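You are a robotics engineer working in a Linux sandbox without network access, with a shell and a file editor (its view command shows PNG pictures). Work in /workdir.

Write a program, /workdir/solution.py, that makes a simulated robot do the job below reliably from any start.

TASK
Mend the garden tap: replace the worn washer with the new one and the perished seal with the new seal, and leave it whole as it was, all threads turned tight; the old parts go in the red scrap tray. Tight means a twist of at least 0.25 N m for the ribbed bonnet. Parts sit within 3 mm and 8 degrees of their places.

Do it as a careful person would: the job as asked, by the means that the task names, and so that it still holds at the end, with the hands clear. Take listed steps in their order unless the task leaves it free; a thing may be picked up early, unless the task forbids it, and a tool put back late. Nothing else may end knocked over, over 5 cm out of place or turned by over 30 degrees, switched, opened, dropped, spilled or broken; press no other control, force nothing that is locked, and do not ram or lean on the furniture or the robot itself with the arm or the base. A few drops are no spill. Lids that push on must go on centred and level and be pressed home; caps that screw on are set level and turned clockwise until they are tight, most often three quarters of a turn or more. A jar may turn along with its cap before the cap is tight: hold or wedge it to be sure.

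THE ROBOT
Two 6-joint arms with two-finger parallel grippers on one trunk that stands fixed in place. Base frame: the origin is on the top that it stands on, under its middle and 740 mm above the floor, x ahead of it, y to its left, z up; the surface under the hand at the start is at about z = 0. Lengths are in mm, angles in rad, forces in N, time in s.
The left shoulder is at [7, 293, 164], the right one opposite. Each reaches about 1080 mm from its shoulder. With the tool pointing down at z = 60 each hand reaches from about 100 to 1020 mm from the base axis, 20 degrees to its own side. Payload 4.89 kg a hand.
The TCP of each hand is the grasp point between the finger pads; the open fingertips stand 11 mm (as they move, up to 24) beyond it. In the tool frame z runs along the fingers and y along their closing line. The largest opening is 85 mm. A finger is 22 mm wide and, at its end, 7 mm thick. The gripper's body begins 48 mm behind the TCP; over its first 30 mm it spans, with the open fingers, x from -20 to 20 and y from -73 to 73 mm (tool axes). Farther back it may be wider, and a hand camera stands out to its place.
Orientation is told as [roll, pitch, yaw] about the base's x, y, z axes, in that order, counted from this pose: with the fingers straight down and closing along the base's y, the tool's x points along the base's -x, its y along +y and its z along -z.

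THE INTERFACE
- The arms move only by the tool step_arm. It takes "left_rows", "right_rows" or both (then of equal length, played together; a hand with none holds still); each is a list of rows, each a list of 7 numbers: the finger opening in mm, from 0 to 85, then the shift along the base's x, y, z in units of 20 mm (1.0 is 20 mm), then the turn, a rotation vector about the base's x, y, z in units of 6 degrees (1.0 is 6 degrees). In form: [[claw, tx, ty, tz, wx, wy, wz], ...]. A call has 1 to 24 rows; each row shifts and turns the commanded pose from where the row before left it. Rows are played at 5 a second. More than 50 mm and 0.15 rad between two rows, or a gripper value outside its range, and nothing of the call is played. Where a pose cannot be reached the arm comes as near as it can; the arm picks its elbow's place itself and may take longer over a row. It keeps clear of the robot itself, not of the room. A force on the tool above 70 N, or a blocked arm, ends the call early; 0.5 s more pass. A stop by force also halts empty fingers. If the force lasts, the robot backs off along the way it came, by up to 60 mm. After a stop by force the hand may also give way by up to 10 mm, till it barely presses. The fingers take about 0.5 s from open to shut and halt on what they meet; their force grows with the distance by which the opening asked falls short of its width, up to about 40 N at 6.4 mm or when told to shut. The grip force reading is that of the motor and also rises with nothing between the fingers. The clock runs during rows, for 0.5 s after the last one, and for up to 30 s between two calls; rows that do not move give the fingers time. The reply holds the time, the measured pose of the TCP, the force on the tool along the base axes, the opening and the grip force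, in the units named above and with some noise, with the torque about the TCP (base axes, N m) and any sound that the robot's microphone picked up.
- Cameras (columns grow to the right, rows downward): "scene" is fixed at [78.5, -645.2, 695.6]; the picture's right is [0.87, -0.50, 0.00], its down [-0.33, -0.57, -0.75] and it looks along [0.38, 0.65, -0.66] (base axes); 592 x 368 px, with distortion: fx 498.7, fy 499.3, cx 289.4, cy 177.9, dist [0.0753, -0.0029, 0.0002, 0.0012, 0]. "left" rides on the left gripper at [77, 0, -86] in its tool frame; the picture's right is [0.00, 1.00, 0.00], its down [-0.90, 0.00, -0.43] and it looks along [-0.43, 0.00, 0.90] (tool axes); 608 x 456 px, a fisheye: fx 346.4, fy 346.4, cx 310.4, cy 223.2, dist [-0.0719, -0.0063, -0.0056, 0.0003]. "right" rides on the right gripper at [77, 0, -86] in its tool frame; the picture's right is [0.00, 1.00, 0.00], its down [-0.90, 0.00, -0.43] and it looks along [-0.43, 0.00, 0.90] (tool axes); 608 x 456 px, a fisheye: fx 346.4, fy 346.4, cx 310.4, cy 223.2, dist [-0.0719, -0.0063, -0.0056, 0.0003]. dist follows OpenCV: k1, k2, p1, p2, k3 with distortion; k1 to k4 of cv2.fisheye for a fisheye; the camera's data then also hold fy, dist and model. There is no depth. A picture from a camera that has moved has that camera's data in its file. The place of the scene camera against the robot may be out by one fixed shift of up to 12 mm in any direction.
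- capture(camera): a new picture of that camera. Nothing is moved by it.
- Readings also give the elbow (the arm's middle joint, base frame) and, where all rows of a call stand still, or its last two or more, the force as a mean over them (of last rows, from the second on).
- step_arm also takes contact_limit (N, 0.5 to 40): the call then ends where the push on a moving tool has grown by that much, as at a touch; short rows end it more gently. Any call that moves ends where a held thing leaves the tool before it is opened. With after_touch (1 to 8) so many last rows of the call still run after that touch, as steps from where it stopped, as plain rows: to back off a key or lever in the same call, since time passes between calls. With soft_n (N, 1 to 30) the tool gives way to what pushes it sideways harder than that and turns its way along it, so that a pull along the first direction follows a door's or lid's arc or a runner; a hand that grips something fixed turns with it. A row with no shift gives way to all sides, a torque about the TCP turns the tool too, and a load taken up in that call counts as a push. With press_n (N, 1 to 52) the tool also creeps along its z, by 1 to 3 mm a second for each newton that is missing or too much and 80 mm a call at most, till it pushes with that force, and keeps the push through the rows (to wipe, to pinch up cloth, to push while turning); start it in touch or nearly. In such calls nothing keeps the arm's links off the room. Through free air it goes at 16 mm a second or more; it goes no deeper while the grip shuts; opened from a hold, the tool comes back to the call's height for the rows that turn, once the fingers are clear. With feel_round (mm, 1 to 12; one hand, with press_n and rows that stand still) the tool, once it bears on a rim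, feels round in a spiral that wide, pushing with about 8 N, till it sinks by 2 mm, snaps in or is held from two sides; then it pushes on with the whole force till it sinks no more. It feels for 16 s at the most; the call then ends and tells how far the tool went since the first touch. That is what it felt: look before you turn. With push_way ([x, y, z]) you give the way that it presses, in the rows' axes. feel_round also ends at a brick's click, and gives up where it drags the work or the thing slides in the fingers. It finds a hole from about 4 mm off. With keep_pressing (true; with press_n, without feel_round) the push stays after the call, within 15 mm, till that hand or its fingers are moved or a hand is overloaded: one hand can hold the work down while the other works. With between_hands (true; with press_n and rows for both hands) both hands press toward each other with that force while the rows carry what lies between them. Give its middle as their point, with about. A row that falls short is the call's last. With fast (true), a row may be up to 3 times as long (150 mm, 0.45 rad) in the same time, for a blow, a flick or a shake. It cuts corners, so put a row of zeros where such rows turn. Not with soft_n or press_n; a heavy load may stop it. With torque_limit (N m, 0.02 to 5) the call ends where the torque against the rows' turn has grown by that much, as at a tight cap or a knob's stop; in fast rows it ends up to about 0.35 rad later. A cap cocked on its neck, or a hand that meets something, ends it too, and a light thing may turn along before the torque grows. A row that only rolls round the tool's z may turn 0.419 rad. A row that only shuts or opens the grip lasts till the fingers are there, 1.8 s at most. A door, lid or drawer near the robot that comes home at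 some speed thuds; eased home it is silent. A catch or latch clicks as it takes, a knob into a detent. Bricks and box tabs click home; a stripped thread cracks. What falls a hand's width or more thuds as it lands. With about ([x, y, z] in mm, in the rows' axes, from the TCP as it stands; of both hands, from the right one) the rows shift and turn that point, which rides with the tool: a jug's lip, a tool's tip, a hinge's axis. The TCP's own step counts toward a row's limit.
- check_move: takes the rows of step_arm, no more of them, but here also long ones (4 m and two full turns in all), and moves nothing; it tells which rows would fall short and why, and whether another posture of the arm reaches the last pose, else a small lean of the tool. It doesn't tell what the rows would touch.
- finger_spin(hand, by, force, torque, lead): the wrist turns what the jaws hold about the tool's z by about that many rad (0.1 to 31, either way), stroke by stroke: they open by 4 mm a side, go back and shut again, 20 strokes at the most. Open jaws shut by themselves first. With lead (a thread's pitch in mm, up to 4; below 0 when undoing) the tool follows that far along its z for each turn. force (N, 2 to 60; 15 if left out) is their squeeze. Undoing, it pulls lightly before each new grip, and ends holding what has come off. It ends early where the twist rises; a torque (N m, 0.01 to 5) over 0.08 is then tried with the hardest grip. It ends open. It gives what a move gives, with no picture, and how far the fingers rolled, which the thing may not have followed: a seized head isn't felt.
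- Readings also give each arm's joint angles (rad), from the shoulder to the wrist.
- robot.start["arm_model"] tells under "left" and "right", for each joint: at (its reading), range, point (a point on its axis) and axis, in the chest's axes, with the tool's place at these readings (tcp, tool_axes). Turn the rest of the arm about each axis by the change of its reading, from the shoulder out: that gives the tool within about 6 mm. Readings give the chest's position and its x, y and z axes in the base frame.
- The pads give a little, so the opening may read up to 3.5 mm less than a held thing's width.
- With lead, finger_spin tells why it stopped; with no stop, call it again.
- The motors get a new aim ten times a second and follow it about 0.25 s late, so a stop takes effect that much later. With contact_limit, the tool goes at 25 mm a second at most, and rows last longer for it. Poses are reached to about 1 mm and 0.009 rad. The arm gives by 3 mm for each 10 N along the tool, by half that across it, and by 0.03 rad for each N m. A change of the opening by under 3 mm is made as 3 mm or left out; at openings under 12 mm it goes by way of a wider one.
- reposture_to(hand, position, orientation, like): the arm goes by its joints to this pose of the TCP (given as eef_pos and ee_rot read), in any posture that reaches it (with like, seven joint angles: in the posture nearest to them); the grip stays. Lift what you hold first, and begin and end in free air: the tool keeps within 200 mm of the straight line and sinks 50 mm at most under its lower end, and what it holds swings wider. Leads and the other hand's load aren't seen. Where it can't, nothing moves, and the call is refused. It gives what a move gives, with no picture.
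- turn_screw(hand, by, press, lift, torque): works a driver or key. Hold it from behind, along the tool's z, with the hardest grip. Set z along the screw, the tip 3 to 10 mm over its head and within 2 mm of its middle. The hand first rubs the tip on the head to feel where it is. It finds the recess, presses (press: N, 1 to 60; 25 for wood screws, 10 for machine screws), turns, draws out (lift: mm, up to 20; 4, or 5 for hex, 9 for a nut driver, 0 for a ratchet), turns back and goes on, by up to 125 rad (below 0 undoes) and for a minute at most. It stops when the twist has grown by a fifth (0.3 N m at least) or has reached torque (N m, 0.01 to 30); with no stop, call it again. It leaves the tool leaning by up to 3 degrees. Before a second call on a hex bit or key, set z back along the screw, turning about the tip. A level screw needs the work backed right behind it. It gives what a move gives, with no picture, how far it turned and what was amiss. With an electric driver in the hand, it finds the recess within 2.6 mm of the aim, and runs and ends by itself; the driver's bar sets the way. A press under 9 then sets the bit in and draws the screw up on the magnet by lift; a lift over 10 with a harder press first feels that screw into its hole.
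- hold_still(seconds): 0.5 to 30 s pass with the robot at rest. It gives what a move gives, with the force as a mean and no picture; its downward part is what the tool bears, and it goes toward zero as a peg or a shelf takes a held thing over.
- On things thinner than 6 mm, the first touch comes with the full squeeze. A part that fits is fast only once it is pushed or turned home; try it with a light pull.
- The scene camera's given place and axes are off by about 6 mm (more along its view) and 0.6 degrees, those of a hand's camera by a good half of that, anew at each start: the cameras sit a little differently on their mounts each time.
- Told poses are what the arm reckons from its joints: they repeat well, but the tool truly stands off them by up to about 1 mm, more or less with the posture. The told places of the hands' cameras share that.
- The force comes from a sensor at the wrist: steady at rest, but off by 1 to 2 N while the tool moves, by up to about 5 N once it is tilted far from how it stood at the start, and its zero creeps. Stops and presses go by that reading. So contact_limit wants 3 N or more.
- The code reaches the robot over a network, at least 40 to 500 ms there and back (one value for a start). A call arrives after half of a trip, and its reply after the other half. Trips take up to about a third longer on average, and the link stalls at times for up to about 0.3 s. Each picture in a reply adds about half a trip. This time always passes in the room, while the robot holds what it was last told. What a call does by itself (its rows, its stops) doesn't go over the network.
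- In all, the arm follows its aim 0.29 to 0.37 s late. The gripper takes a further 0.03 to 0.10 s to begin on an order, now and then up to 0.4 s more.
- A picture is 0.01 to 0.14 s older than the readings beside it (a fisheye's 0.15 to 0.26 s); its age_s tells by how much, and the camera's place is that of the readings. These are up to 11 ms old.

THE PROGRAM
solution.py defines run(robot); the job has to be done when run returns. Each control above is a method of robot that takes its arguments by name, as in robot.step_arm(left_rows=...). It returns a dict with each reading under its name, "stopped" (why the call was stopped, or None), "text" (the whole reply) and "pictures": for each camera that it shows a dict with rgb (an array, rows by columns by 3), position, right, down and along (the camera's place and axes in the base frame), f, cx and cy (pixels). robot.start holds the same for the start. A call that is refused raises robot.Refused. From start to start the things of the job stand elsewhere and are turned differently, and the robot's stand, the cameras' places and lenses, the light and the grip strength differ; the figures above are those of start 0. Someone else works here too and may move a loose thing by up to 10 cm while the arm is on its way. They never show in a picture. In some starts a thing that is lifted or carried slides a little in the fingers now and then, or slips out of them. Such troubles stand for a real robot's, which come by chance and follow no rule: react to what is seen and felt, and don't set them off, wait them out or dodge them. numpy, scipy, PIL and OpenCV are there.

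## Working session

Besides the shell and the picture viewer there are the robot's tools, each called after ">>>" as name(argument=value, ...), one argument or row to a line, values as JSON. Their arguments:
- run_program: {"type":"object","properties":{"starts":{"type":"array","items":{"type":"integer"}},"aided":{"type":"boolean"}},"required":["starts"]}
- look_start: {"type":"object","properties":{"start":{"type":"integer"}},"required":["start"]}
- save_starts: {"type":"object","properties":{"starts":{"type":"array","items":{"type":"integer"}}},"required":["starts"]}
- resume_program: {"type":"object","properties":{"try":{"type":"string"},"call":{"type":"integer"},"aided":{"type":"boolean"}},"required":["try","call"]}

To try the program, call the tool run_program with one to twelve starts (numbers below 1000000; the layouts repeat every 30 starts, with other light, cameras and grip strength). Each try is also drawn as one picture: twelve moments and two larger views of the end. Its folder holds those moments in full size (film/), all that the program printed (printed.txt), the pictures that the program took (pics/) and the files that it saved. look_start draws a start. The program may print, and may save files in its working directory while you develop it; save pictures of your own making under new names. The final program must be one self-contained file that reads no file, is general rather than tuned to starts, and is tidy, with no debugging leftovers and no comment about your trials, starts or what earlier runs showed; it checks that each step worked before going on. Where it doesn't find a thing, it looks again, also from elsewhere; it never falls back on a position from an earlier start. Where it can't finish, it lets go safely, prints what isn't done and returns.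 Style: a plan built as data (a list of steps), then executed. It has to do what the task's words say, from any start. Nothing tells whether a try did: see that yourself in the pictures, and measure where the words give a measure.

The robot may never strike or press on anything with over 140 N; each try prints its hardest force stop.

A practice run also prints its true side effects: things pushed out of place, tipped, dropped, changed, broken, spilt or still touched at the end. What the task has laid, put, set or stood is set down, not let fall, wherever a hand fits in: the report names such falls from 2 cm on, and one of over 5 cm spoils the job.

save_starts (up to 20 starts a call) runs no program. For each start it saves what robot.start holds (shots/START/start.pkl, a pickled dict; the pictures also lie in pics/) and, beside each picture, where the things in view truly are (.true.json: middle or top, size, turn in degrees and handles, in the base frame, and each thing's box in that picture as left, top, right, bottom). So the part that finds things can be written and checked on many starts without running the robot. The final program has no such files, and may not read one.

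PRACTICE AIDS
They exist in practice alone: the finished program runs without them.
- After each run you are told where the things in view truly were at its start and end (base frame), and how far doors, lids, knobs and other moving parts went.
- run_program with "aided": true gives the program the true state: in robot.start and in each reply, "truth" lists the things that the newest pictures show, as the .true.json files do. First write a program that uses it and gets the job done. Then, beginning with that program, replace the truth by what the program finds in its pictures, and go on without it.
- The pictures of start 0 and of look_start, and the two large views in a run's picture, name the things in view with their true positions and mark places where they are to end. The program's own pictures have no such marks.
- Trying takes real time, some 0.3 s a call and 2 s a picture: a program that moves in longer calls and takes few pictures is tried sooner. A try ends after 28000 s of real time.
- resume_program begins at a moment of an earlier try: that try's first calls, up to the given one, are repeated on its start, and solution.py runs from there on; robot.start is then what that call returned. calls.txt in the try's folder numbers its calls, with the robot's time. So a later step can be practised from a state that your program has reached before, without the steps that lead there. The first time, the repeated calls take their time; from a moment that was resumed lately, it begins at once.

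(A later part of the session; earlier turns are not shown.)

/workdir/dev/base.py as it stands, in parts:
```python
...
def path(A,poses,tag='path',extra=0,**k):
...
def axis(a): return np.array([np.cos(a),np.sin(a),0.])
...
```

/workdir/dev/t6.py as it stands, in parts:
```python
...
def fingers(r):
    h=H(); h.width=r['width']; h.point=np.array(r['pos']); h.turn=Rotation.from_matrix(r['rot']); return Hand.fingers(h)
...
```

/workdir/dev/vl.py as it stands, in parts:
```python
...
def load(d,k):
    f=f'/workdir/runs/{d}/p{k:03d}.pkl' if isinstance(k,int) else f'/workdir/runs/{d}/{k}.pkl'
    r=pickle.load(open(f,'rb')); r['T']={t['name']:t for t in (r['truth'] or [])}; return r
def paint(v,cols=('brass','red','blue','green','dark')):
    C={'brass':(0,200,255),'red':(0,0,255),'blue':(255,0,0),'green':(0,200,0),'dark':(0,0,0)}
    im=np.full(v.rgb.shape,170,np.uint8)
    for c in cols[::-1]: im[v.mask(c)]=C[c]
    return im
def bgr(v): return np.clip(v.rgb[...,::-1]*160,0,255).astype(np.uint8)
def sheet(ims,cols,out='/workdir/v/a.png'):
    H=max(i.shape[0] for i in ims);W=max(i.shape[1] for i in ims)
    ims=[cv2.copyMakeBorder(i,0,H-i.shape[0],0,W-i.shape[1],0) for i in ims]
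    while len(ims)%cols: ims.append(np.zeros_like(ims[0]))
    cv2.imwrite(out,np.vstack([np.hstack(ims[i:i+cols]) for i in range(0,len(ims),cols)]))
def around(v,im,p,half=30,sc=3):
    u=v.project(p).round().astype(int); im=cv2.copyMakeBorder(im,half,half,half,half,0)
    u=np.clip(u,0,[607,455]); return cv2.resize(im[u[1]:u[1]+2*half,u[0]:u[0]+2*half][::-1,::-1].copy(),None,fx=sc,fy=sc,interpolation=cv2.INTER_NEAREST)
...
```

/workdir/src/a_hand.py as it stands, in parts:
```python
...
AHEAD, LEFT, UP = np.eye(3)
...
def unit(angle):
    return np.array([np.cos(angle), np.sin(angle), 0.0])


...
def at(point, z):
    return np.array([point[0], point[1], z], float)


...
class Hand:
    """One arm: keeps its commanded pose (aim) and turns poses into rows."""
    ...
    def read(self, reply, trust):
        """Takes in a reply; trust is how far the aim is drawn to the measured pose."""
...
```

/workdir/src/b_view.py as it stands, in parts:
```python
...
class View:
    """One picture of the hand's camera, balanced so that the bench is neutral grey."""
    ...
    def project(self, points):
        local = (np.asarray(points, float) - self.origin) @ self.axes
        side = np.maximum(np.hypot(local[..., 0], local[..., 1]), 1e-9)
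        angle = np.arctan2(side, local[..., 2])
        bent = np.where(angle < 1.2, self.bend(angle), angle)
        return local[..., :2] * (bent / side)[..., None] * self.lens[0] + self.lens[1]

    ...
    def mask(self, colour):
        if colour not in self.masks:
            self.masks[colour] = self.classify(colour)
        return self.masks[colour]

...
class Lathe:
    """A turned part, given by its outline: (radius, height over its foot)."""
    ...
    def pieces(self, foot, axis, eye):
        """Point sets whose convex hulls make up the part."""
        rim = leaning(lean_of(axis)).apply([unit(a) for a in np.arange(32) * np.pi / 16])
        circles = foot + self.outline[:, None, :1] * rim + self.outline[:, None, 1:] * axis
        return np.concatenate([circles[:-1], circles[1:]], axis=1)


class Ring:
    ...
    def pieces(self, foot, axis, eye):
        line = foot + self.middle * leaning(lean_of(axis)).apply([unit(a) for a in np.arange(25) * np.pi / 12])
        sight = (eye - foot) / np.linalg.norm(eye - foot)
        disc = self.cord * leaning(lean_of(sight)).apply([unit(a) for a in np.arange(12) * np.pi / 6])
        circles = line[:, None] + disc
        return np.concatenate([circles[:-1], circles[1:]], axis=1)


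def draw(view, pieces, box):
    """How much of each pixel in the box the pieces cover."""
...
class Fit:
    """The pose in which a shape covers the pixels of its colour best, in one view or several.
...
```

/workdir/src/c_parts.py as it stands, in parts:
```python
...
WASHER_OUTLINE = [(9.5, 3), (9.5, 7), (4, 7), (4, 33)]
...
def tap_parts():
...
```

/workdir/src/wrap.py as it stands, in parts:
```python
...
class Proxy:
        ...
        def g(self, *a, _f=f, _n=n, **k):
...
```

```bash
cd /workdir && cat src/wrap.py src/x0.py src/x1.py; cat dev/lg.sh dev/f.sh dev/pm.py dev/vl.py
```

```text
# ---------------------------------------------------------------- development wrapper
import pickle, traceback, builtins, functools
np.set_printoptions(suppress=True, precision=2, linewidth=220)
_LOG = open('log.txt', 'a', buffering=1)
def P(*a): builtins.print(*a, file=_LOG)
class Proxy:
    def __init__(s, r):
        s.r = r; s.start = r.start; s.Refused = r.Refused; s.n = 0; s.calls = 0; s.truth = None; s.last = r.start
    def __getattr__(s, name):
        def call(**k):
            s.calls += 1
            d = getattr(s.r, name)(**k)
            if name == 'check_move':
                P(f'  #{s.calls} check', d['text'][:150].replace('\n', ' ')); return d
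            if name == 'capture':
                s.n += 1; p = d['pictures'][k['camera']]; p['id'] = s.n
                rec = {'pic': p, 'mount': None, 'truth': d.get('truth'), 'pos': s.last['right_eef_pos'], 'rot': s.last['right_ee_rot'], 'width': s.last['right_width']}
                pickle.dump(rec, open(f'p{s.n:03d}.pkl', 'wb')); s.truth = d.get('truth')
                T = [(t['name'].split()[-1][:7] if 'seal' not in t['name'] and 'washer' not in t['name'] else t['name'][:3] + t['name'].split()[-1][:4], [int(v) for v in t['centre']], t['tilt']) for t in (d.get('truth') or []) if 'centre' in t and not any(w in t['name'] for w in ('leaflet', 'oil', 'dish'))]
                P(f'  #{s.calls} PIC {s.n}', ' '.join(f'{a}{b}{"/" + str(c) if c else ""}'.replace(' ', '') for a, b, c in T)); return d
            s.last = d
            side = 'left' if 'left_rows' in k else 'right'
            ex = [l[:110] for l in d['text'].split('\n') if l and not l.startswith(('left_', 'right_', 'time', 'chest', 'head')) and 'allow a turn' not in l]
            o = {a: b for a, b in k.items() if not a.endswith('_rows')}
            P(f'  #{s.calls} {name[:4]}{len(k.get(side + "_rows", []))} t{d["time"]:.0f}', d[side + '_eef_pos'], d[side + '_ee_rot'], 'F', d[side + '_wrist_force'], 'Tz', d[side + '_torque'][2], 'w', d[side + '_width'], o or '', ex or '')
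            return d
        return call
def _short(v):
    if isinstance(v, (str, int, bool, type(None))): return v
    if isinstance(v, (float, np.floating)): return round(float(v), 2)
    if isinstance(v, np.ndarray): return np.round(v, 2).tolist() if v.size < 10 else 'arr'
    if isinstance(v, (tuple, list)): return [_short(x) for x in v[:8]]
    if hasattr(v, 'name'): return v.name
    if hasattr(v, 'score'): return ('FIT', _short(v.foot), _short(v.axis), _short(np.degrees(v.tilt)), _short(v.score), _short(v.alone), _short(v.seen))
    return type(v).__name__
_STEPS = [s[1].__name__ for s in globals().get('PLAN', [])]
def _save(job, name):
    st = {k: v for k, v in vars(job).items() if k not in ('robot', 'hand')}
    st['parts'] = {n: {k: v for k, v in vars(p).items() if k != 'shape'} for n, p in job.parts.items()}
    st['held'] = job.held.name if job.held else None
    st['aim'] = job.hand.aim; st['opening'] = job.hand.opening
    for k in ('free', 'room'): st[k] = None if st[k] is None else np.float16(st[k])
    pickle.dump(st, open(f'state{job.robot.calls:03d}.pkl', 'wb')); P('STATE after', name, 'call', job.robot.calls)
def _restore(job, path):
    st = pickle.load(open(path, 'rb'))
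    for n, d in st.pop('parts').items(): vars(job.parts[n]).update({k: d[k] for k in ('foot', 'axis', 'twist', 'place')})
    job.hand.aim = st.pop('aim'); job.hand.opening = st.pop('opening'); h = st.pop('held'); job.held = job.parts[h] if h else None
    for k in ('free', 'room'): st[k] = np.float64(st[k])
    vars(job).update(st)
def _trace(cls, names):
    for n in names:
        f = getattr(cls, n)
        def g(self, *a, _f=f, _n=n, **k):
            P('>', _n, _short(a) if _n != 'choose' else '', {x: _short(y) for x, y in k.items()} or '')
            try: r = _f(self, *a, **k)
            except Exception as e:
                P('<!', _n, repr(e)); raise
            if r is not None: P('<', _n, _short(r))
            if _n == 'survey': P('SURVEY', self.mount[:3], np.degrees(self.mount[3:]), self.tap, self.heading, self.tray, self.bobbin, self.parts['new washer'].foot)
            if _n == 'inspect' and self.robot.truth:
                key = {'old seal': 'perished seal', 'handwheel': 'blue handwheel', 'bonnet': 'ribbed bonnet', 'spindle': 'brass spindle'}.get(self.held.name, self.held.name)
                for t in self.robot.truth:
                    if t['name'] == key:
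                        f_, a_ = self.in_hand(); P('INHAND', key, self.hand.turn.inv().apply(np.array(t['centre']) - f_ - a_ * self.held.shape.height / 2), 'tilt', t['tilt'], 'w', self.hand.width)
            if _n == 'sight': P('   at', a[1].foot)
            if _n in _STEPS: _save(self, _n)
            return r
        setattr(cls, n, g)
if 'Bench' in globals():
    for c in (Bench, globals().get('Repair')):
        if c: _trace(c, [n for n, f in vars(c).items() if callable(f) and not n.startswith('_') and n not in globals().get('QUIET', ('look','rise','mid_yaw','lean_at','obstacles','yaws','tap_top','cruise','route','go','align','descend','on_bench','floor_at','in_hand','carrying','check_hold','astride','views_from','as_it_was','chart'))])
    PLAN = [(t, getattr(Repair, a.__name__), *r) for t, a, *r in PLAN]
_run = globals().get('dev_run') or run
def run(robot):
    try: _run(Proxy(robot))
    except Exception:
        P(traceback.format_exc()); builtins.print(traceback.format_exc()[-600:])

import os
def restored(robot, states):
    s = int(os.getcwd().split('start')[-1]); run_, call = states[s]
    job = Repair.__new__(Repair); job.robot = robot; job.hand = Hand(robot, 'right'); job.parts = tap_parts()
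    _restore(job, f'/workdir/runs/{run_}_start{s}/state{call:03d}.pkl')
    return s, job
def truth(job, name):
    job.look()
    for t in job.robot.truth:
        if t['name'] == name: return t

def perch(job, theta, d, err, zc=100.5):
    hand = job.hand; tap = job.tap + err; over = pose(at(tap, 0.0), job.across)
    hand.opening = 46.0
    job.go(at_height(over, 130.0))
    job.go(at_height(over, 109.8))
    hand.grip(33.0, rows=3)
    centre, low, hang = at(tap, zc), unit(job.heading), hand.point[2] - 90.0
    hand.move(at_height(hand.aim, centre[2] + hang), step=3.0)
    drift = at(hand.aim[:3] - tap, 0.0)
    slants = [(share, tipped(low, np.radians(theta) * share)) for share in np.linspace(0, 1, 7)[1:]]
    hand.play([pose(centre + drift + d * share ** 2 * low + hang * axis, job.across, axis) for share, axis in slants])
    hand.lift(-1.5, rest=1)
    hand.grip(44.0)
    hand.lift(30.0)
    return truth(job, 'perished seal')

def corner(job, r, err):
    hand = job.hand; low, side = unit(job.heading), unit(job.home)
    axis = tipped(side, 0.44); edge = tipped(side, 0.44 + np.pi / 2)
    point = at(job.tap + err - r * low + 2.2 * side, NECK_RIM)
    goal = pose(point - 11 * edge + fingertip(44.0) * axis, job.home, axis)
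    hand.opening = 44.0
    job.align(shifted(goal, 14 * UP))
    job.descend(shifted(goal, -5 * UP), slow=10.0)
    dz = hand.point[2] - goal[2]
    f0 = hand.force.copy()
    hand.move(shifted(hand.aim, (fingertip(5.0) - fingertip(44.0)) * axis + 0.4 * UP), rest=1)
    hand.grip(0.0)
    out = [round(dz, 1), hand.force - f0, hand.width]
    back = hand.aim.copy()
    hand.play(line(hand.aim, shifted(hand.aim, 6 * UP + 1.0 * low), 3.0) + line(shifted(hand.aim, 6 * UP + low), shifted(hand.aim, 26 * UP + 2 * low), 7.0))
    t = truth(job, 'perished seal')
    out += [hand.width, t['centre'], t['tilt']]
    if hand.width < 2: return out, False
    job.descend(shifted(back, 1.0 * low), slow=10.0)
    hand.grip(13.0); hand.lift(25.0, step=10.0)
    return out, True

def reseat(job, t):
    hand = job.hand; c = np.array(t['centre']); ax = tipped(unit(job.heading), np.radians(t['tilt'])); yaw = job.across
    hand.opening = 46.0
    job.go(pose(c + 50 * ax, yaw, ax)); job.go(pose(c + 17 * ax, yaw, ax)); hand.grip(33.0, rows=3)
    poses = []
    for share in np.linspace(0, 1, 7):
        axis = leaning(lean_of(ax) * (1 - share)).apply(UP)
        poses.append(pose(at(job.tap + (c - job.tap) * (1 - share) ** 2, c[2] + 1 + 1.5 * share) + 17 * axis, yaw, axis))
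    hand.play(poses + poses[-1:]); hand.touches(at_height(hand.aim, 110.0), limit=5.0); hand.grip(44.0); hand.lift(25.0, step=13.0)
    return truth(job, 'perished seal')

def dev_run(robot):
    s, job = restored(robot, {103: ('046', 129), 109: ('046', 129), 126: ('046', 133), 128: ('046', 134)})
    for e in [(0, 0), (0, 1), (0, -1), (1, 0), (-1, 0)]:
        err = at(e, 0.0)
        t = perch(job, 25, 2.8, err)
        out, ok = corner(job, 13.0, err)
        t2 = truth(job, 'perished seal')
        P('RESULT', e, 'perch', t['centre'], t['tilt'], t['yaw'], 'grip', *out, 'after', t2['centre'], t2['tilt'])
        if not ok: break
        t3 = reseat(job, t2)
        if t3['centre'][2] != 90: P('RESULT reseat', t3['centre'], t3['tilt']); break
#!/bin/bash
# lg.sh run from-pattern lines : compact log
awk -v p="$2" -v n="$3" 'f==0 && $0~p {f=1} f==1 && n-->0' /workdir/runs/$1/log.txt | grep -v -e "check every row is in reach" -e "^> choose" -e "^> inspect" -e "^> free_spot" -e "^< over " | sed -e "s/stopped in row \([0-9]*\) (right hand): the force on the tool changed by as much as was asked; the commanded pose now /TOUCH \1/" -e "s/'contact_limit'/cl/" -e 's/, /,/g' -e 's/\[0\.0[0-9]*,-\?0\.0[0-9]*,/[~,/; s/\[-0\.0[0-9]*,-\?0\.0[0-9]*,/[~,/' | cut -c1-${4:-200}
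#!/bin/bash
# keep only the named things of the PIC lines
python3 -c "
import sys,re
keep=sys.argv[1:]
for l in sys.stdin:
    if ' PIC ' in l:
        w=l.split(); l='  '+' '.join(w[:3]+[x for x in w[3:] if any(x.startswith(k) for k in keep)])+'\n'
    sys.stdout.write(l)" "$@"
import sys,cv2,pickle,numpy as np
# pm.py out cols scale [x0 y0 x1 y1] dir:ids ...   (pictures turned by 180 degrees)
a=sys.argv[1:]; out,cols,sc=a[0],int(a[1]),float(a[2]); a=a[3:]; box=None
if ':' not in a[0]: box=list(map(int,a[:4])); a=a[4:]
ims=[]
for spec in a:
    d,ids=spec.split(':')
    for i in ids.split(','):
        for k in (range(int(i.split('-')[0]),int(i.split('-')[1])+1) if '-' in i else [int(i)]):
            try: im=pickle.load(open(f'/workdir/runs/{d}/p{k:03d}.pkl','rb'))['pic']['rgb'][::-1,::-1,::-1]
            except FileNotFoundError: continue
            if box: im=im[box[1]:box[3],box[0]:box[2]]
            im=cv2.resize(np.ascontiguousarray(im),None,fx=sc,fy=sc,interpolation=cv2.INTER_CUBIC if sc>1 else cv2.INTER_AREA)
            cv2.putText(im,f'{d.split("start")[-1]}:{k}',(3,14),0,0.5,(0,255,255),1); ims.append(im)
while len(ims)%cols: ims.append(np.zeros_like(ims[0]))
cv2.imwrite(out,np.vstack([np.hstack(ims[i:i+cols]) for i in range(0,len(ims),cols)]))
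import sys,glob,pickle,os
for _f in sorted(glob.glob('/workdir/src/[a-c]_*.py')): exec(compile(open(_f).read(),_f,'exec'))
np.set_printoptions(suppress=True,precision=2,linewidth=200)
def load(d,k):
    f=f'/workdir/runs/{d}/p{k:03d}.pkl' if isinstance(k,int) else f'/workdir/runs/{d}/{k}.pkl'
    r=pickle.load(open(f,'rb')); r['T']={t['name']:t for t in (r['truth'] or [])}; return r
def paint(v,cols=('brass','red','blue','green','dark')):
    C={'brass':(0,200,255),'red':(0,0,255),'blue':(255,0,0),'green':(0,200,0),'dark':(0,0,0)}
    im=np.full(v.rgb.shape,170,np.uint8)
    for c in cols[::-1]: im[v.mask(c)]=C[c]
    return im
def bgr(v): return np.clip(v.rgb[...,::-1]*160,0,255).astype(np.uint8)
def sheet(ims,cols,out='/workdir/v/a.png'):
    H=max(i.shape[0] for i in ims);W=max(i.shape[1] for i in ims)
    ims=[cv2.copyMakeBorder(i,0,H-i.shape[0],0,W-i.shape[1],0) for i in ims]
    while len(ims)%cols: ims.append(np.zeros_like(ims[0]))
    cv2.imwrite(out,np.vstack([np.hstack(ims[i:i+cols]) for i in range(0,len(ims),cols)]))
def around(v,im,p,half=30,sc=3):
    u=v.project(p).round().astype(int); im=cv2.copyMakeBorder(im,half,half,half,half,0)
    u=np.clip(u,0,[607,455]); return cv2.resize(im[u[1]:u[1]+2*half,u[0]:u[0]+2*half][::-1,::-1].copy(),None,fx=sc,fy=sc,interpolation=cv2.INTER_NEAREST)
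DS=[os.path.basename(d) for d in sorted(glob.glob('/workdir/runs/04[23]_*'))]
```

View /workdir/start0/pics/000_scene.png

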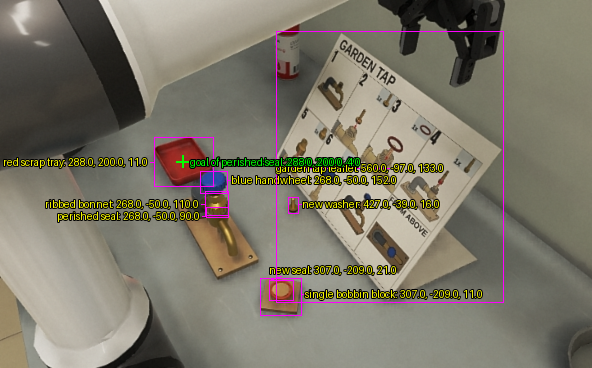

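```bash
cd /workdir && ls runs | tail -30; cat start0/pics/000_scene.true.json 2>/dev/null | head -c 3000; ls shots | head -40; grep RESULT runs/051_*/log.txt | cut -c1-250
```

```text
043_start45
043_start47
043_start50
043_start58
043_start59
044_start30
044_start34
044_start37
044_start42
045_start30
045_start34
045_start37
045_start42
046_start103
046_start105
046_start108
046_start109
046_start111
046_start113
046_start117
046_start119
046_start120
046_start124
046_start126
046_start128
047_start103
048_start103
049_start103
050_start103
051_start103
0
1
10
11
12
13
14
15
16
17
18
19
2
20
21
22
23
24
25
26
27
28
29
3
4
5
6
7
8
9
RESULT (0, 0) perch [268.0, -49.0, 99.0] 28 -91.0 grip -0.2 [ 0.7  0.2 -0.6] 4.4 4.4 [268.0, -47.0, 125.0] 27 after [268.0, -49.0, 98.0] 28
RESULT (0, 1) perch [268.0, -49.0, 99.0] 26 -89.0 grip -0.3 [ 0.8 -3.2 -0.7] 4.4 3.2 [267.0, -44.0, 131.0] 1 after [268.0, -45.0, 99.0] 33
RESULT (0, -1) perch [268.0, -48.0, 99.0] 29 -87.0 grip -0.2 [ 0.1  0.  -0.3] 3.6 3.6 [268.0, -47.0, 125.0] 20 after [268.0, -49.0, 98.0] 25
RESULT (1, 0) perch [268.0, -48.0, 99.0] 29 -87.0 grip -0.1 [ 2.2 -0.7 -0.7] 3.6 3.6 [268.0, -46.0, 127.0] 14 after [268.0, -51.0, 90.0] 0
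RESULT (-1, 0) perch [268.0, -50.0, 97.0] 20 -92.0 grip -0.2 [ 1.8 -1.9  1.5] 0.0 0.0 [268.0, -50.0, 97.0] 19 after [268.0, -50.0, 97.0] 19
```

```bash
cd /workdir && for d in runs/046_*; do echo "== $d"; grep -B2 INHAND $d/log.txt | grep -v -e PIC -e '^--' | paste - - | sed -e 's/< inspect \[.View., //' -e 's/INHAND//' | cut -c1-170 | awk '{print}' | head -0; grep INHAND $d/log.txt | awk '{$1="";print}' | sed -e 's/ tilt /\//' -e 's/ w .*//' -e 's/blue hand//; s/ribbed //; s/brass //; s/ washer/W/; s/perished seal/oldS/' | tr -d '\n' | sed 's/  */ /g'; echo; done
```

```text
== runs/046_start103
 wheel [-0.42 0.22 -0.45]/0 bonnet [-0.51 0.49 0.3 ]/0 spindle [0.05 0.28 0.1 ]/1 wornW [-0.58 0.19 -1.6 ]/1
== runs/046_start105
 wheel [ 0.4 0.46 -0.75]/0 bonnet [-0.12 -0.65 0.2 ]/0 spindle [-0.14 -0.15 -0.2 ]/0 wornW [ 0.64 0.99 -0.9 ]/1 oldS [-0.48 -1.57 -0.36]/28 newW [0.22 0.36 0.3 ]/1 spindle [-1.32 0.62 0.2 ]/0 bonnet [-2.53 -0.34 0.3 ]/0 wheel [ 0.59 1.09 -0.05]/0
== runs/046_start108
 wheel [ 0.7 0.24 -0.54]/1 bonnet [0.52 0.94 0. ]/0 spindle [0.54 0.05 0.3 ]/1 wornW [-0.87 0.01 -0.5 ]/0 oldS [-0.2 -1.43 0.63]/22 newW [0.37 0.75 0.1 ]/0 spindle [-2.49 0.51 -1.59]/0 bonnet [-2.61 -0.5 0.39]/0 wheel [-0.52 0.02 -0.05]/0
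== runs/046_start109
 wheel [1.29 0.06 0.05]/0 bonnet [-0.19 -0.62 1.3 ]/0 spindle [ 0.79 0.06 -0.5 ]/0 wornW [ 0.05 0.19 -1.3 ]/0
== runs/046_start111
 wheel [-1.09 -0.33 -0.55]/1 bonnet [-0.46 0.2 1.2 ]/0 spindle [-0.94 0.08 -0.1 ]/1 wornW [-0.91 -0.51 -0.11]/1 oldS [-0.31 -1.77 -1.61]/29 newW [-0.23 -0.18 -0.2 ]/0 spindle [-2.36 -0.45 0.17]/0 bonnet [-2.67 0.11 0.59]/0 wheel [-0.72 -0.02 -0.55]/0
== runs/046_start113
 wheel [ 0.65 0.94 -0.45]/1 bonnet [-0.76 0.18 0.8 ]/0 wornW [-0.48 1.11 -0.3 ]/0 oldS [-8.23 -2.48 -4.35]/43 newW [0.31 0.69 0.3 ]/0
== runs/046_start117
 wheel [ 0.15 -0.66 -0.55]/0 bonnet [ 0.37 -0.29 -0.2 ]/0 spindle [0.04 0.15 0.4 ]/1 wornW [-0.69 -0.53 -0.8 ]/0 oldS [-3.98 0.95 -2.17]/24 newW [-0.12 -0.54 -0.7 ]/1 spindle [-1.44 0.56 -0.1 ]/0 bonnet [-2.74 0.3 -0.3 ]/0 wheel [-1.09 -0.52 0.05]/0
== runs/046_start119
 wheel [-0.8 -0.15 -0.75]/0
== runs/046_start120
 wheel [ 0.69 -0.45 -0.45]/0 bonnet [-0.08 -0.25 0.4 ]/0 spindle [ 0.51 0.08 -0.2 ]/0 wornW [ 0.42 0.13 -0.5 ]/1 oldS [-0.26 -1.55 -2.1 ]/28 newW [ 0.39 -0.07 0.3 ]/0 spindle [-1.44 -0.24 0.2 ]/0 bonnet [-2.19 -0.17 -0.2 ]/0 wheel [ 0.69 -0.12 0.55]/0
== runs/046_start124
 wheel [0.13 0.13 1.75]/1 bonnet [-1.13 -0.2 -0.1 ]/0 spindle [0.48 0.05 0.3 ]/0 wornW [-0.07 -0.17 -0.5 ]/1 oldS [ 0.64 -1.61 -2.2 ]/27 newW [-0.81 -0.31 -0.11]/1 spindle [-1.03 0.1 0.5 ]/0 bonnet [-1.05 0.45 0.2 ]/0 wheel [ 0.19 -0.52 0.05]/0
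== runs/046_start126
 wheel [-0.53 -0.14 0.04]/1 bonnet [-0.56 0.31 0.6 ]/0 spindle [-0.74 0.66 -0.1 ]/0 wornW [ 0.3 -0.49 -0.1 ]/0
== runs/046_start128
 wheel [ 0.54 -0.4 -0.05]/0 bonnet [-0.69 0.02 0.4 ]/0 spindle [ 0.18 -0.3 -0.4 ]/0 wornW [ 0.66 -0.31 -0.3 ]/1
```

```bash
cd /workdir && grep -n -B6 -A1 "slipped" runs/046_start113/log.txt | head -24 | cut -c1-260; echo; grep -n -B5 -A1 "slipped" runs/046_start119/log.txt | head -12 | cut -c1-260
```

```text
136-> over [[176.0, -20.0, 0.0]] 
137-> choose  
138-  #85 check every row is in reach
139-< choose [176.11, -20.0, 55.9, 0.0, 0.0, 0.0]
140-  #86 step14 t177 [203.3, 0.6, 202.7] [0.003, 0.002, -0.466] F [0.2, 0.0, 0.3] Tz 0.02 w 0.0  ['heard: thud', 'stopped in row 10 (right hand): the held thing left the tool; the commanded pose is now the measured one']
141-  #87 step2 t179 [203.2, 0.6, 202.6] [0.003, 0.002, -0.466] F [0.4, 0.1, 0.2] Tz 0.02 w 0.0  
142:<! over Trouble('the spindle slipped out of the fingers')
143:<! put_aside Trouble('the spindle slipped out of the fingers')
144:<! take_off Trouble('the spindle slipped out of the fingers')
145-> recover [] 

98-  #69 step16 t148 [219.1, -150.0, 125.4] [-0.003, 0.0, -3.11] F [-0.4, 0.0, -0.9] Tz -0.01 w 38.8  
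99-  #70 step3 t150 [219.1, -150.0, 129.5] [-0.003, 0.0, -3.11] F [0.3, -0.7, -1.4] Tz -0.02 w 38.8  
100-> draw_out ['bonnet', 54.32, 10.0] 
101-  #71 step6 t152 [219.5, -150.0, 184.7] [-0.003, 0.0, -3.11] F [0.0, -0.5, -0.1] Tz -0.02 w 0.0  ['stopped in row 6 (right hand): the held thing left the tool; the commanded pose is now the measured one']
102-  #72 step2 t154 [219.6, -150.0, 184.5] [-0.003, 0.0, -3.11] F [0.0, -0.7, -0.4] Tz -0.02 w 0.0  
103:<! draw_out Trouble('the bonnet slipped out of the fingers')
104:<! unscrew_bonnet Trouble('the bonnet slipped out of the fingers')
105-> recover [] 
```

```bash
cd /workdir && cat > dev/w1.py <<'E'
exec(open('/workdir/dev/vl.py').read())
ims=[]
for d in ['046_start103','046_start108','046_start113','046_start120','046_start126','046_start128']:
    r=load(d,6); v=View(r['pic'],np.zeros(6))
    R,G,B=np.moveaxis(v.rgb,2,0)
    hue=(G-B)/np.maximum(R-B,0.05); sat=(R-B)/(R+0.05)
    a=bgr(v); h=cv2.applyColorMap(np.uint8(np.clip((hue-0.3)/0.6,0,1)*255),cv2.COLORMAP_JET); h[sat<0.2]=128
    s=cv2.applyColorMap(np.uint8(np.clip((sat-0.2)/0.6,0,1)*255),cv2.COLORMAP_JET); s[sat<0.2]=128
    c=r['T']['ribbed bonnet']['centre'] if 'ribbed bonnet' in r['T'] else r['T']['blue handwheel']['centre']
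    u=v.project(np.array([c[0],c[1]+20,30.])).astype(int)
    cr=lambda im: im[max(u[1]-70,0):u[1]+70,max(u[0]-130,0):u[0]+130]
    ims+=[cr(a),cr(h),cr(s)]
sheet(ims,3)
E
python dev/w1.py
```

```text
(no output)
```

View /workdir/v/a.png

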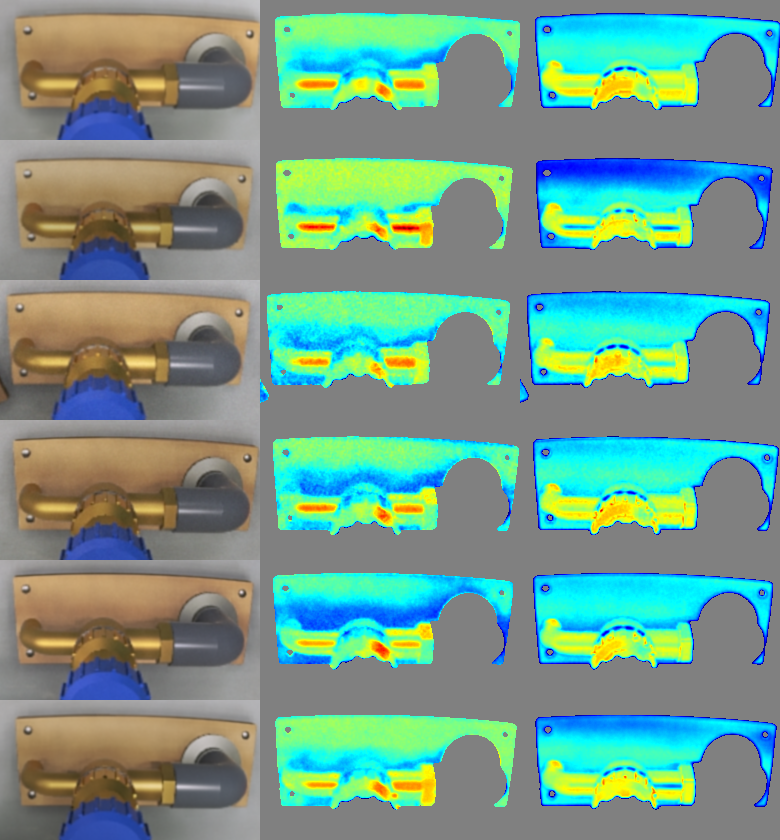

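```bash
cd /workdir && grep -n -B1 -A2 "^> sight" runs/046_start111/log.txt | grep -e PIC -e " at " -e sight | dev/f.sh bonnet spindle newwash | cut -c1-150; grep SURVEY runs/046_start111/log.txt; ls runs/046_start111/state*
```

```text
  205- #118 PIC newwash[247,-236,16] spindle[136,-52,30] bonnet[312,100,19]
206:> sight ['View', 'worn washer'] 
207-< sight True
208-   at [ 263.42 -103.09   22.  ]
  237- #134 PIC newwash[247,-236,16] bonnet[312,100,19]
238:> sight ['View', 'worn washer'] 
239-< sight True
240-   at [239.61 329.54   4.  ]
  377- #215 PIC newwash[247,-236,16] spindle[136,-52,30] bonnet[312,100,19]
378:> sight ['View', 'new washer'] 
379-< sight True
380-   at [ 248.24 -236.69    0.  ]
  425- #242 PIC newwash[218,50,104] spindle[136,-52,30] bonnet[312,100,19]
426:> sight ['View', 'spindle'] 
427-< sight True
428-   at [137.99 -52.21   0.  ]
  464- #264 PIC newwash[218,50,104] spindle[218,50,125] bonnet[312,100,19]
465:> sight ['View', 'bonnet'] 
466-< sight True
467-   at [314.23  98.93   0.  ]
  516- #301 PIC newwash[218,50,104] bonnet[218,50,110]
517:> sight ['View', 'handwheel'] 
518-< sight True
519-   at [124.7  96.6   0. ]
SURVEY [0.04 0.21 3.65] [ 0.02 -0.15  0.05] [218.68  49.88   0.  ] 1.5707963267948966 [239.47 298.99   4.  ] [ 263.47 -103.2    21.  ] [ 248.23 -237.05    0.  ]
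runs/046_start111/state003.pkl
runs/046_start111/state023.pkl
runs/046_start111/state037.pkl
runs/046_start111/state079.pkl
runs/046_start111/state092.pkl
runs/046_start111/state115.pkl
runs/046_start111/state134.pkl
runs/046_start111/state191.pkl
runs/046_start111/state212.pkl
runs/046_start111/state224.pkl
runs/046_start111/state239.pkl
runs/046_start111/state260.pkl
runs/046_start111/state298.pkl
runs/046_start111/state321.pkl
runs/046_start111/state324.pkl
```

```bash
cd /workdir && cat > dev/w2.py <<'E'
exec(open('/workdir/dev/vl.py').read())
import re
P=tap_parts(); ims=[]
def outline(v,im,pieces,col):
    c=draw(v,pieces,(0,0,608,456))>0.5
    im=im.copy(); e=c&~(cv2.erode(np.uint8(c),np.ones((3,3)))>0); im[e]=col; return im
for d in ['046_start111','046_start105','046_start117']:
    st=pickle.load(open(sorted(glob.glob(f'/workdir/runs/{d}/state*'))[1],'rb'))
    L=open(f'/workdir/runs/{d}/log.txt').read().split('\n')
    for i,l in enumerate(L):
        m=re.match(r"> sight \['View', '(bonnet|spindle)'",l)
        if m:
            k=int(L[i-1].split()[2]); r=load(d,k); v=View(r['pic'],st['mount']); p=P[m.group(1)]
            t=[x for n,x in r['T'].items() if m.group(1) in n][0]; foot=at(t['centre'],0)
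            f=Fit([v],p.shape,foot,blurs=(5,2.5,1.2)); print(d,k,p.name,t['centre'],t['size'],f.foot,st['tap'])
            mid=foot+UP*p.shape.height/2
            a=bgr(v); 
            ims+=[around(v,a,mid,60,2),around(v,outline(v,paint(v),p.shape.pieces(foot,UP,None),(255,0,255)),mid,60,2)]
sheet(ims,4)
E
python dev/w2.py
```

```text
046_start111 35 spindle [136.0, -52.0, 30.0] [20.0, 20.0, 60.0] [137.97 -52.21   0.  ] [218.68  49.88   0.  ]
046_start111 37 bonnet [312.0, 100.0, 19.0] [38.0, 38.0, 37.0] [314.22  98.93   0.  ] [218.68  49.88   0.  ]
046_start105 34 spindle [176.0, -28.0, 30.0] [20.0, 20.0, 60.0] [177.62 -28.67   0.  ] [ 267.16 -150.2     0.  ]
046_start105 36 bonnet [360.0, -68.0, 19.0] [38.0, 38.0, 37.0] [360.98 -68.7    0.  ] [ 267.16 -150.2     0.  ]
046_start117 32 spindle [360.0, 11.0, 30.0] [20.0, 20.0, 60.0] [361.8   11.18   0.  ] [268.41 -49.78   0.  ]
046_start117 34 bonnet [176.0, -100.0, 19.0] [38.0, 38.0, 37.0] [178.6  -99.35   0.  ] [268.41 -49.78   0.  ]
```

View /workdir/v/a.png

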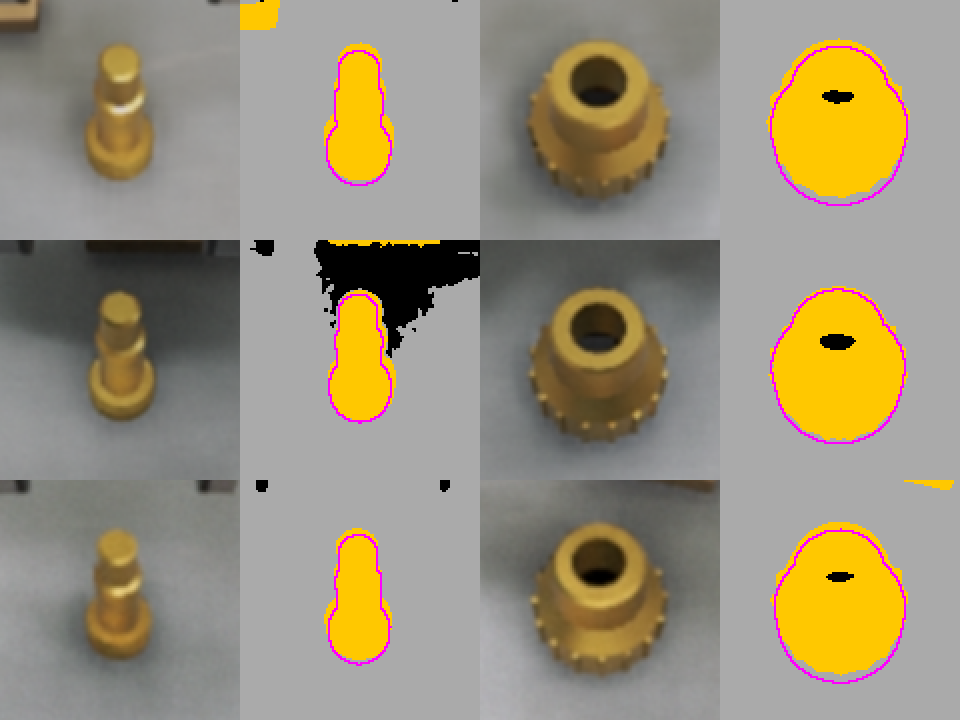

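```bash
cd /workdir && cat > dev/w3.py <<'E'
exec(open('/workdir/dev/vl.py').read())
import re
S={'bonnet':[Lathe("brass", [(19, 0), (19, 14), (17, 15), (12, 22), (12, 37)]),Lathe("brass", [(17.5, 0), (18.5,2),(18.5, 14), (17, 15), (12.5, 23), (12.5, 37)]),Lathe("brass", [(17, 0), (18.3,3),(18.3, 14), (17.5, 16), (13, 24), (13, 37)])],
'spindle':[Lathe("brass", [(10, 0), (10, 8), (6.5, 8), (6.5, 43), (5, 43), (5, 60)]),Lathe("brass", [(10, 0), (10, 8), (6.5, 8), (6.5, 43), (5.8, 43), (5.8, 60)]),Lathe("brass", [(9.5, 0),(10,1), (10, 8), (6.5, 8), (6.5, 43), (6, 43), (6, 60.5)])],
'new washer':[Lathe("brass", WASHER_OUTLINE)],'handwheel':[tap_parts()['handwheel'].shape]}
R={}
for d in sorted(glob.glob('/workdir/runs/04[56]_*')):
    d=os.path.basename(d); st=pickle.load(open(sorted(glob.glob(f'/workdir/runs/{d}/state*'))[1],'rb'))
    L=open(f'/workdir/runs/{d}/log.txt').read().split('\n')
    off=None
    for i,l in enumerate(L):
        m=re.match(r"> sight \['View', '(bonnet|spindle|new washer|handwheel)'",l)
        if m and 'PIC' in L[i-1] and d[-3:] not in('113','119'):
            k=int(L[i-1].split()[2]); r=load(d,k); v=View(r['pic'],st['mount']); n=m.group(1)
            t=[x for q,x in r['T'].items() if n in q][0]; foot=at(t['centre'],0)
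            for j,s in enumerate(S[n]):
                f=Fit([v],s,foot,blurs=(5,2.5,1.2)); R.setdefault((n,j),[]).append([(f.foot-foot)@unit(r['rot'][2]),(f.foot-foot)@unit(r['rot'][2]+1.57),f.score,f.alone])
for k,v in R.items(): print(k,len(v),np.mean(v,0),np.std(v,0)[:2])
E
python dev/w3.py
```

```text
('new washer', 0) 13 [0.44 0.03 0.92 1.  ] [0.83 1.27]
('spindle', 0) 8 [ 1.49 -0.31  1.    1.  ] [0.43 0.5 ]
('spindle', 1) 8 [ 1.11 -0.32  0.99  1.  ] [0.52 0.5 ]
('spindle', 2) 8 [ 0.73 -0.32  0.98  1.  ] [0.57 0.5 ]
('bonnet', 0) 8 [ 1.74 -0.01  0.99  1.  ] [0.58 0.37]
('bonnet', 1) 8 [ 0.9  -0.01  1.    1.  ] [0.58 0.37]
('bonnet', 2) 8 [ 0.33 -0.02  1.    1.  ] [0.59 0.36]
('handwheel', 0) 8 [ 0.1 -0.4  1.   1. ] [0.72 0.33]
```

```bash
cd /workdir && cat > dev/w4.py <<'E'
exec(open('/workdir/dev/vl.py').read())
ims=[]
def outline(v,im,pieces,col):
    c=draw(v,pieces,(0,0,608,456))>0.5
    im=im.copy(); e=c&~(cv2.erode(np.uint8(c),np.ones((3,3)))>0); im[e]=col; return im
d='046_start111'
st=pickle.load(open(sorted(glob.glob(f'/workdir/runs/{d}/state*'))[1],'rb')); tap=st['tap']; h=st['heading']
def box(a,b,z): return np.array([tap+x*unit(h)+y*unit(h+np.pi/2)+w*UP for x in a for y in (-b,b) for w in z])
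body=Lathe('brass',[(18,48),(18,88),(14,88),(14,102)])
pieces=[*body.pieces(tap,UP,None),box((-62,0),9,(40,80)),box((0,110),13,(56,84)),box((82,110),13,(10,70))]
for k in [1,2,3,4,5,6,7,8,9]:
    r=load(d,k); v=View(r['pic'],st['mount'])
    a=outline(v,bgr(v),pieces,(255,0,255)); a=outline(v,a,[box((-65,130),37,(0,10))],(0,255,0))
    ims.append(around(v,a,tap+30*unit(h)+50*UP,75 if k<5 else 150,2 if k<5 else 1))
sheet(ims,3)
E
python dev/w4.py
```

```text
(no output)
```

View /workdir/v/a.png

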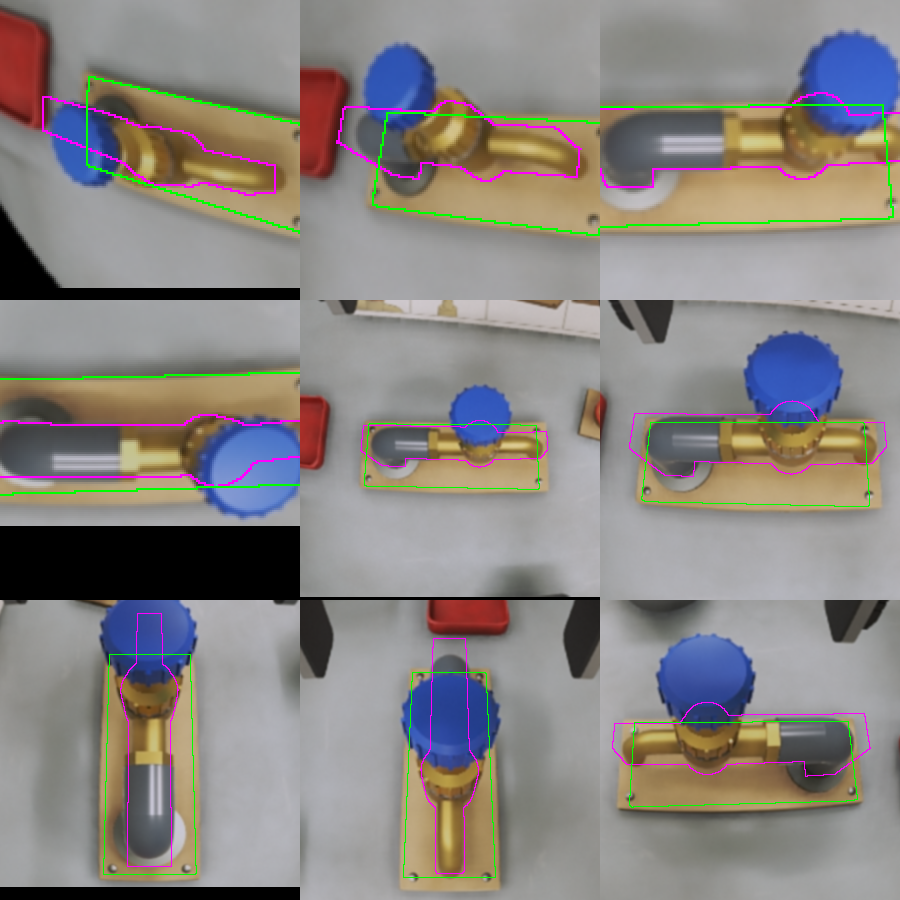

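```bash
cd /workdir && python - <<'E'
import re
p='src/c_parts.py'; s=open(p).read()
s=s.replace('[(19, 0), (19, 14), (17, 15), (12, 22), (12, 37)]','[(17, 0), (18.3, 3), (18.3, 14), (17.5, 16), (13, 24), (13, 37)]').replace('[(10, 0), (10, 8), (6.5, 8), (6.5, 43), (5, 43), (5, 60)]','[(9.5, 0), (10, 1), (10, 8), (6.5, 8), (6.5, 43), (6, 43), (6, 60.5)]')
open(p,'w').write(s)
E
cat > dev/w5.py <<'E'
exec(open('/workdir/dev/vl.py').read())
import re
P=tap_parts(); R={}; ims=[]
def outline(v,im,pieces,col):
    c=draw(v,pieces,(0,0,608,456))>0.5
    im=im.copy(); e=c&~(cv2.erode(np.uint8(c),np.ones((3,3)))>0); im[e]=col; return im
for d in sorted(glob.glob('/workdir/runs/046_*')):
    d=os.path.basename(d); st=pickle.load(open(sorted(glob.glob(f'/workdir/runs/{d}/state*'))[1],'rb'))
    L=open(f'/workdir/runs/{d}/log.txt').read().split('\n')
    for i,l in enumerate(L):
        m=re.match(r"INHAND (?:\w+ )??(bonnet|spindle|new washer|handwheel|worn washer)",l)
        if m:
            k=int(L[i-2].split()[2]); r=load(d,k); n=m.group(1); s=P[n].shape
            h=Hand.__new__(Hand); h.width=r['width']; h.point=np.array(r['pos']); h.turn=Rotation.from_euler('xyz',r['rot'])
            v=View(r['pic'],st['mount'],h.fingers())
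            t=[x for q,x in r['T'].items() if n in q][0]; foot=np.array(t['centre'])-UP*t['size'][2]/2
            ac,cl,al=h.turn.as_matrix().T
            f=Fit([v],s,foot,UP,shifts=(ac,),tilts=(cl,)); g=Fit([v],s,foot,UP,shifts=(ac,al),tilts=(cl,))
            R.setdefault(n,[]).append([(f.foot-foot)@ac,np.degrees(f.axis@ac),f.score,f.alone,f.seen,(g.foot-foot)@ac,(g.foot-foot)@al,np.degrees(g.axis@ac)])
            if d.endswith('105') : ims.append(around(v,outline(v,bgr(v),s.pieces(foot,UP,None),(255,0,255)),foot+UP*s.height/2,100,1))
for k,v in R.items(): print(k,len(v),'mean',np.mean(v,0),'\n    sd',np.std(v,0))
sheet(ims,4)
E
python dev/w5.py
```

```text
handwheel 18 mean [ -4.98  24.3    1.     0.18   1.     9.18 -18.8   25.47] 
    sd [1.22 5.62 0.   0.11 0.   3.11 2.78 6.2 ]
bonnet 17 mean [  0.4   -0.5    0.99   0.56   0.99  11.17 -18.16  20.04] 
    sd [ 4.65 13.82  0.01  0.2   0.01  5.57  4.62 18.85]
spindle 16 mean [  3.64  -5.75   1.     0.41   0.89  11.86 -17.51   2.76] 
    sd [5.07 5.4  0.   0.21 0.03 7.25 8.8  5.42]
worn washer 11 mean [  5.53 -14.93   1.     0.5    0.66   7.    -3.1  -12.07] 
    sd [2.53 8.43 0.   0.41 0.06 5.27 7.02 8.65]
new washer 7 mean [  3.44 -10.79   1.     0.21   0.73   6.27  -3.38 -12.19] 
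    sd [ 3.83 10.47  0.    0.15  0.1   5.04  5.66 12.45]
```

View /workdir/v/a.png

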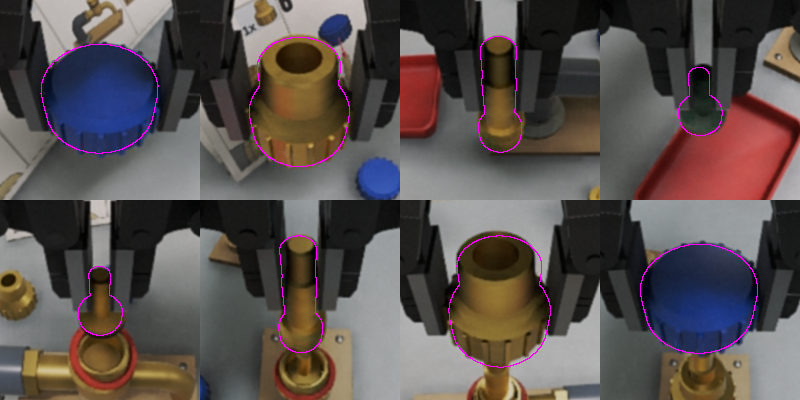

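```bash
cd /workdir && grep -h -B2 "^< seen_in_tray" runs/04[56]_*/log.txt | grep -v -e '^--' -e '^> seen' | dev/f.sh perseal | paste - - | cut -c1-200; cat > dev/w6.py <<'E'
exec(open('/workdir/dev/vl.py').read())
ims=[]
for d in sorted(glob.glob('/workdir/runs/04[56]_*')):
    d=os.path.basename(d); st=pickle.load(open(sorted(glob.glob(f'/workdir/runs/{d}/state*'))[1],'rb'))
    L=open(f'/workdir/runs/{d}/log.txt').read().split('\n')
    for i,l in enumerate(L):
        if l.startswith('< seen_in_tray'):
            k=int(L[i-1].split()[2]); r=load(d,k); v=View(r['pic'],st['mount']); c=np.array(r['T']['perished seal']['centre'])
            m=bgr(v); m[v.mask('dull')]=(0,255,0)
            ims+=[around(v,bgr(v),c,60,1),around(v,m,c,60,1)]
sheet(ims,8)
E
python dev/w6.py
```

```text
  #159 PIC 19 perseal[240,178,6]	< seen_in_tray ('FIT', [239.66, 177.92, 6.0], [0.0, 0.0, 1.0], 0.0, 0.6, 1.0, 1.0)
  #161 PIC 20 perseal[291,231,6]	< seen_in_tray ('FIT', [291.17, 231.33, 6.0], [0.0, 0.0, 1.0], 0.0, 0.62, 1.0, 1.0)
  #167 PIC 21 perseal[290,78,6]	< seen_in_tray ('FIT', [287.55, 78.21, 6.0], [0.0, 0.0, 1.0], 0.0, 0.92, 1.0, 0.97)
  #166 PIC 22 perseal[286,229,6]	< seen_in_tray ('FIT', [286.2, 227.77, 6.0], [0.0, 0.0, 1.0], 0.0, 0.94, 1.0, 0.96)
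  #191 PIC 24 perseal[241,280,6]	< seen_in_tray ('FIT', [241.57, 280.13, 6.0], [0.0, 0.0, 1.0], 0.0, 0.9, 1.0, 1.0)
  #171 PIC 27 perseal[293,287,6]	< seen_in_tray ('FIT', [291.9, 284.59, 6.0], [0.0, 0.0, 1.0], 0.0, 0.94, 1.0, 0.94)
  #159 PIC 21 perseal[292,171,6]	< seen_in_tray ('FIT', [291.97, 171.69, 6.0], [0.0, 0.0, 1.0], 0.0, 0.91, 1.0, 1.0)
  #161 PIC 21 perseal[291,179,6]	< seen_in_tray ('FIT', [290.13, 180.15, 6.0], [0.0, 0.0, 1.0], 0.0, 0.89, 1.0, 1.0)
  #161 PIC 21 perseal[284,180,6]	< seen_in_tray ('FIT', [282.89, 178.96, 6.0], [0.0, 0.0, 1.0], 0.0, 0.92, 1.0, 0.98)
```

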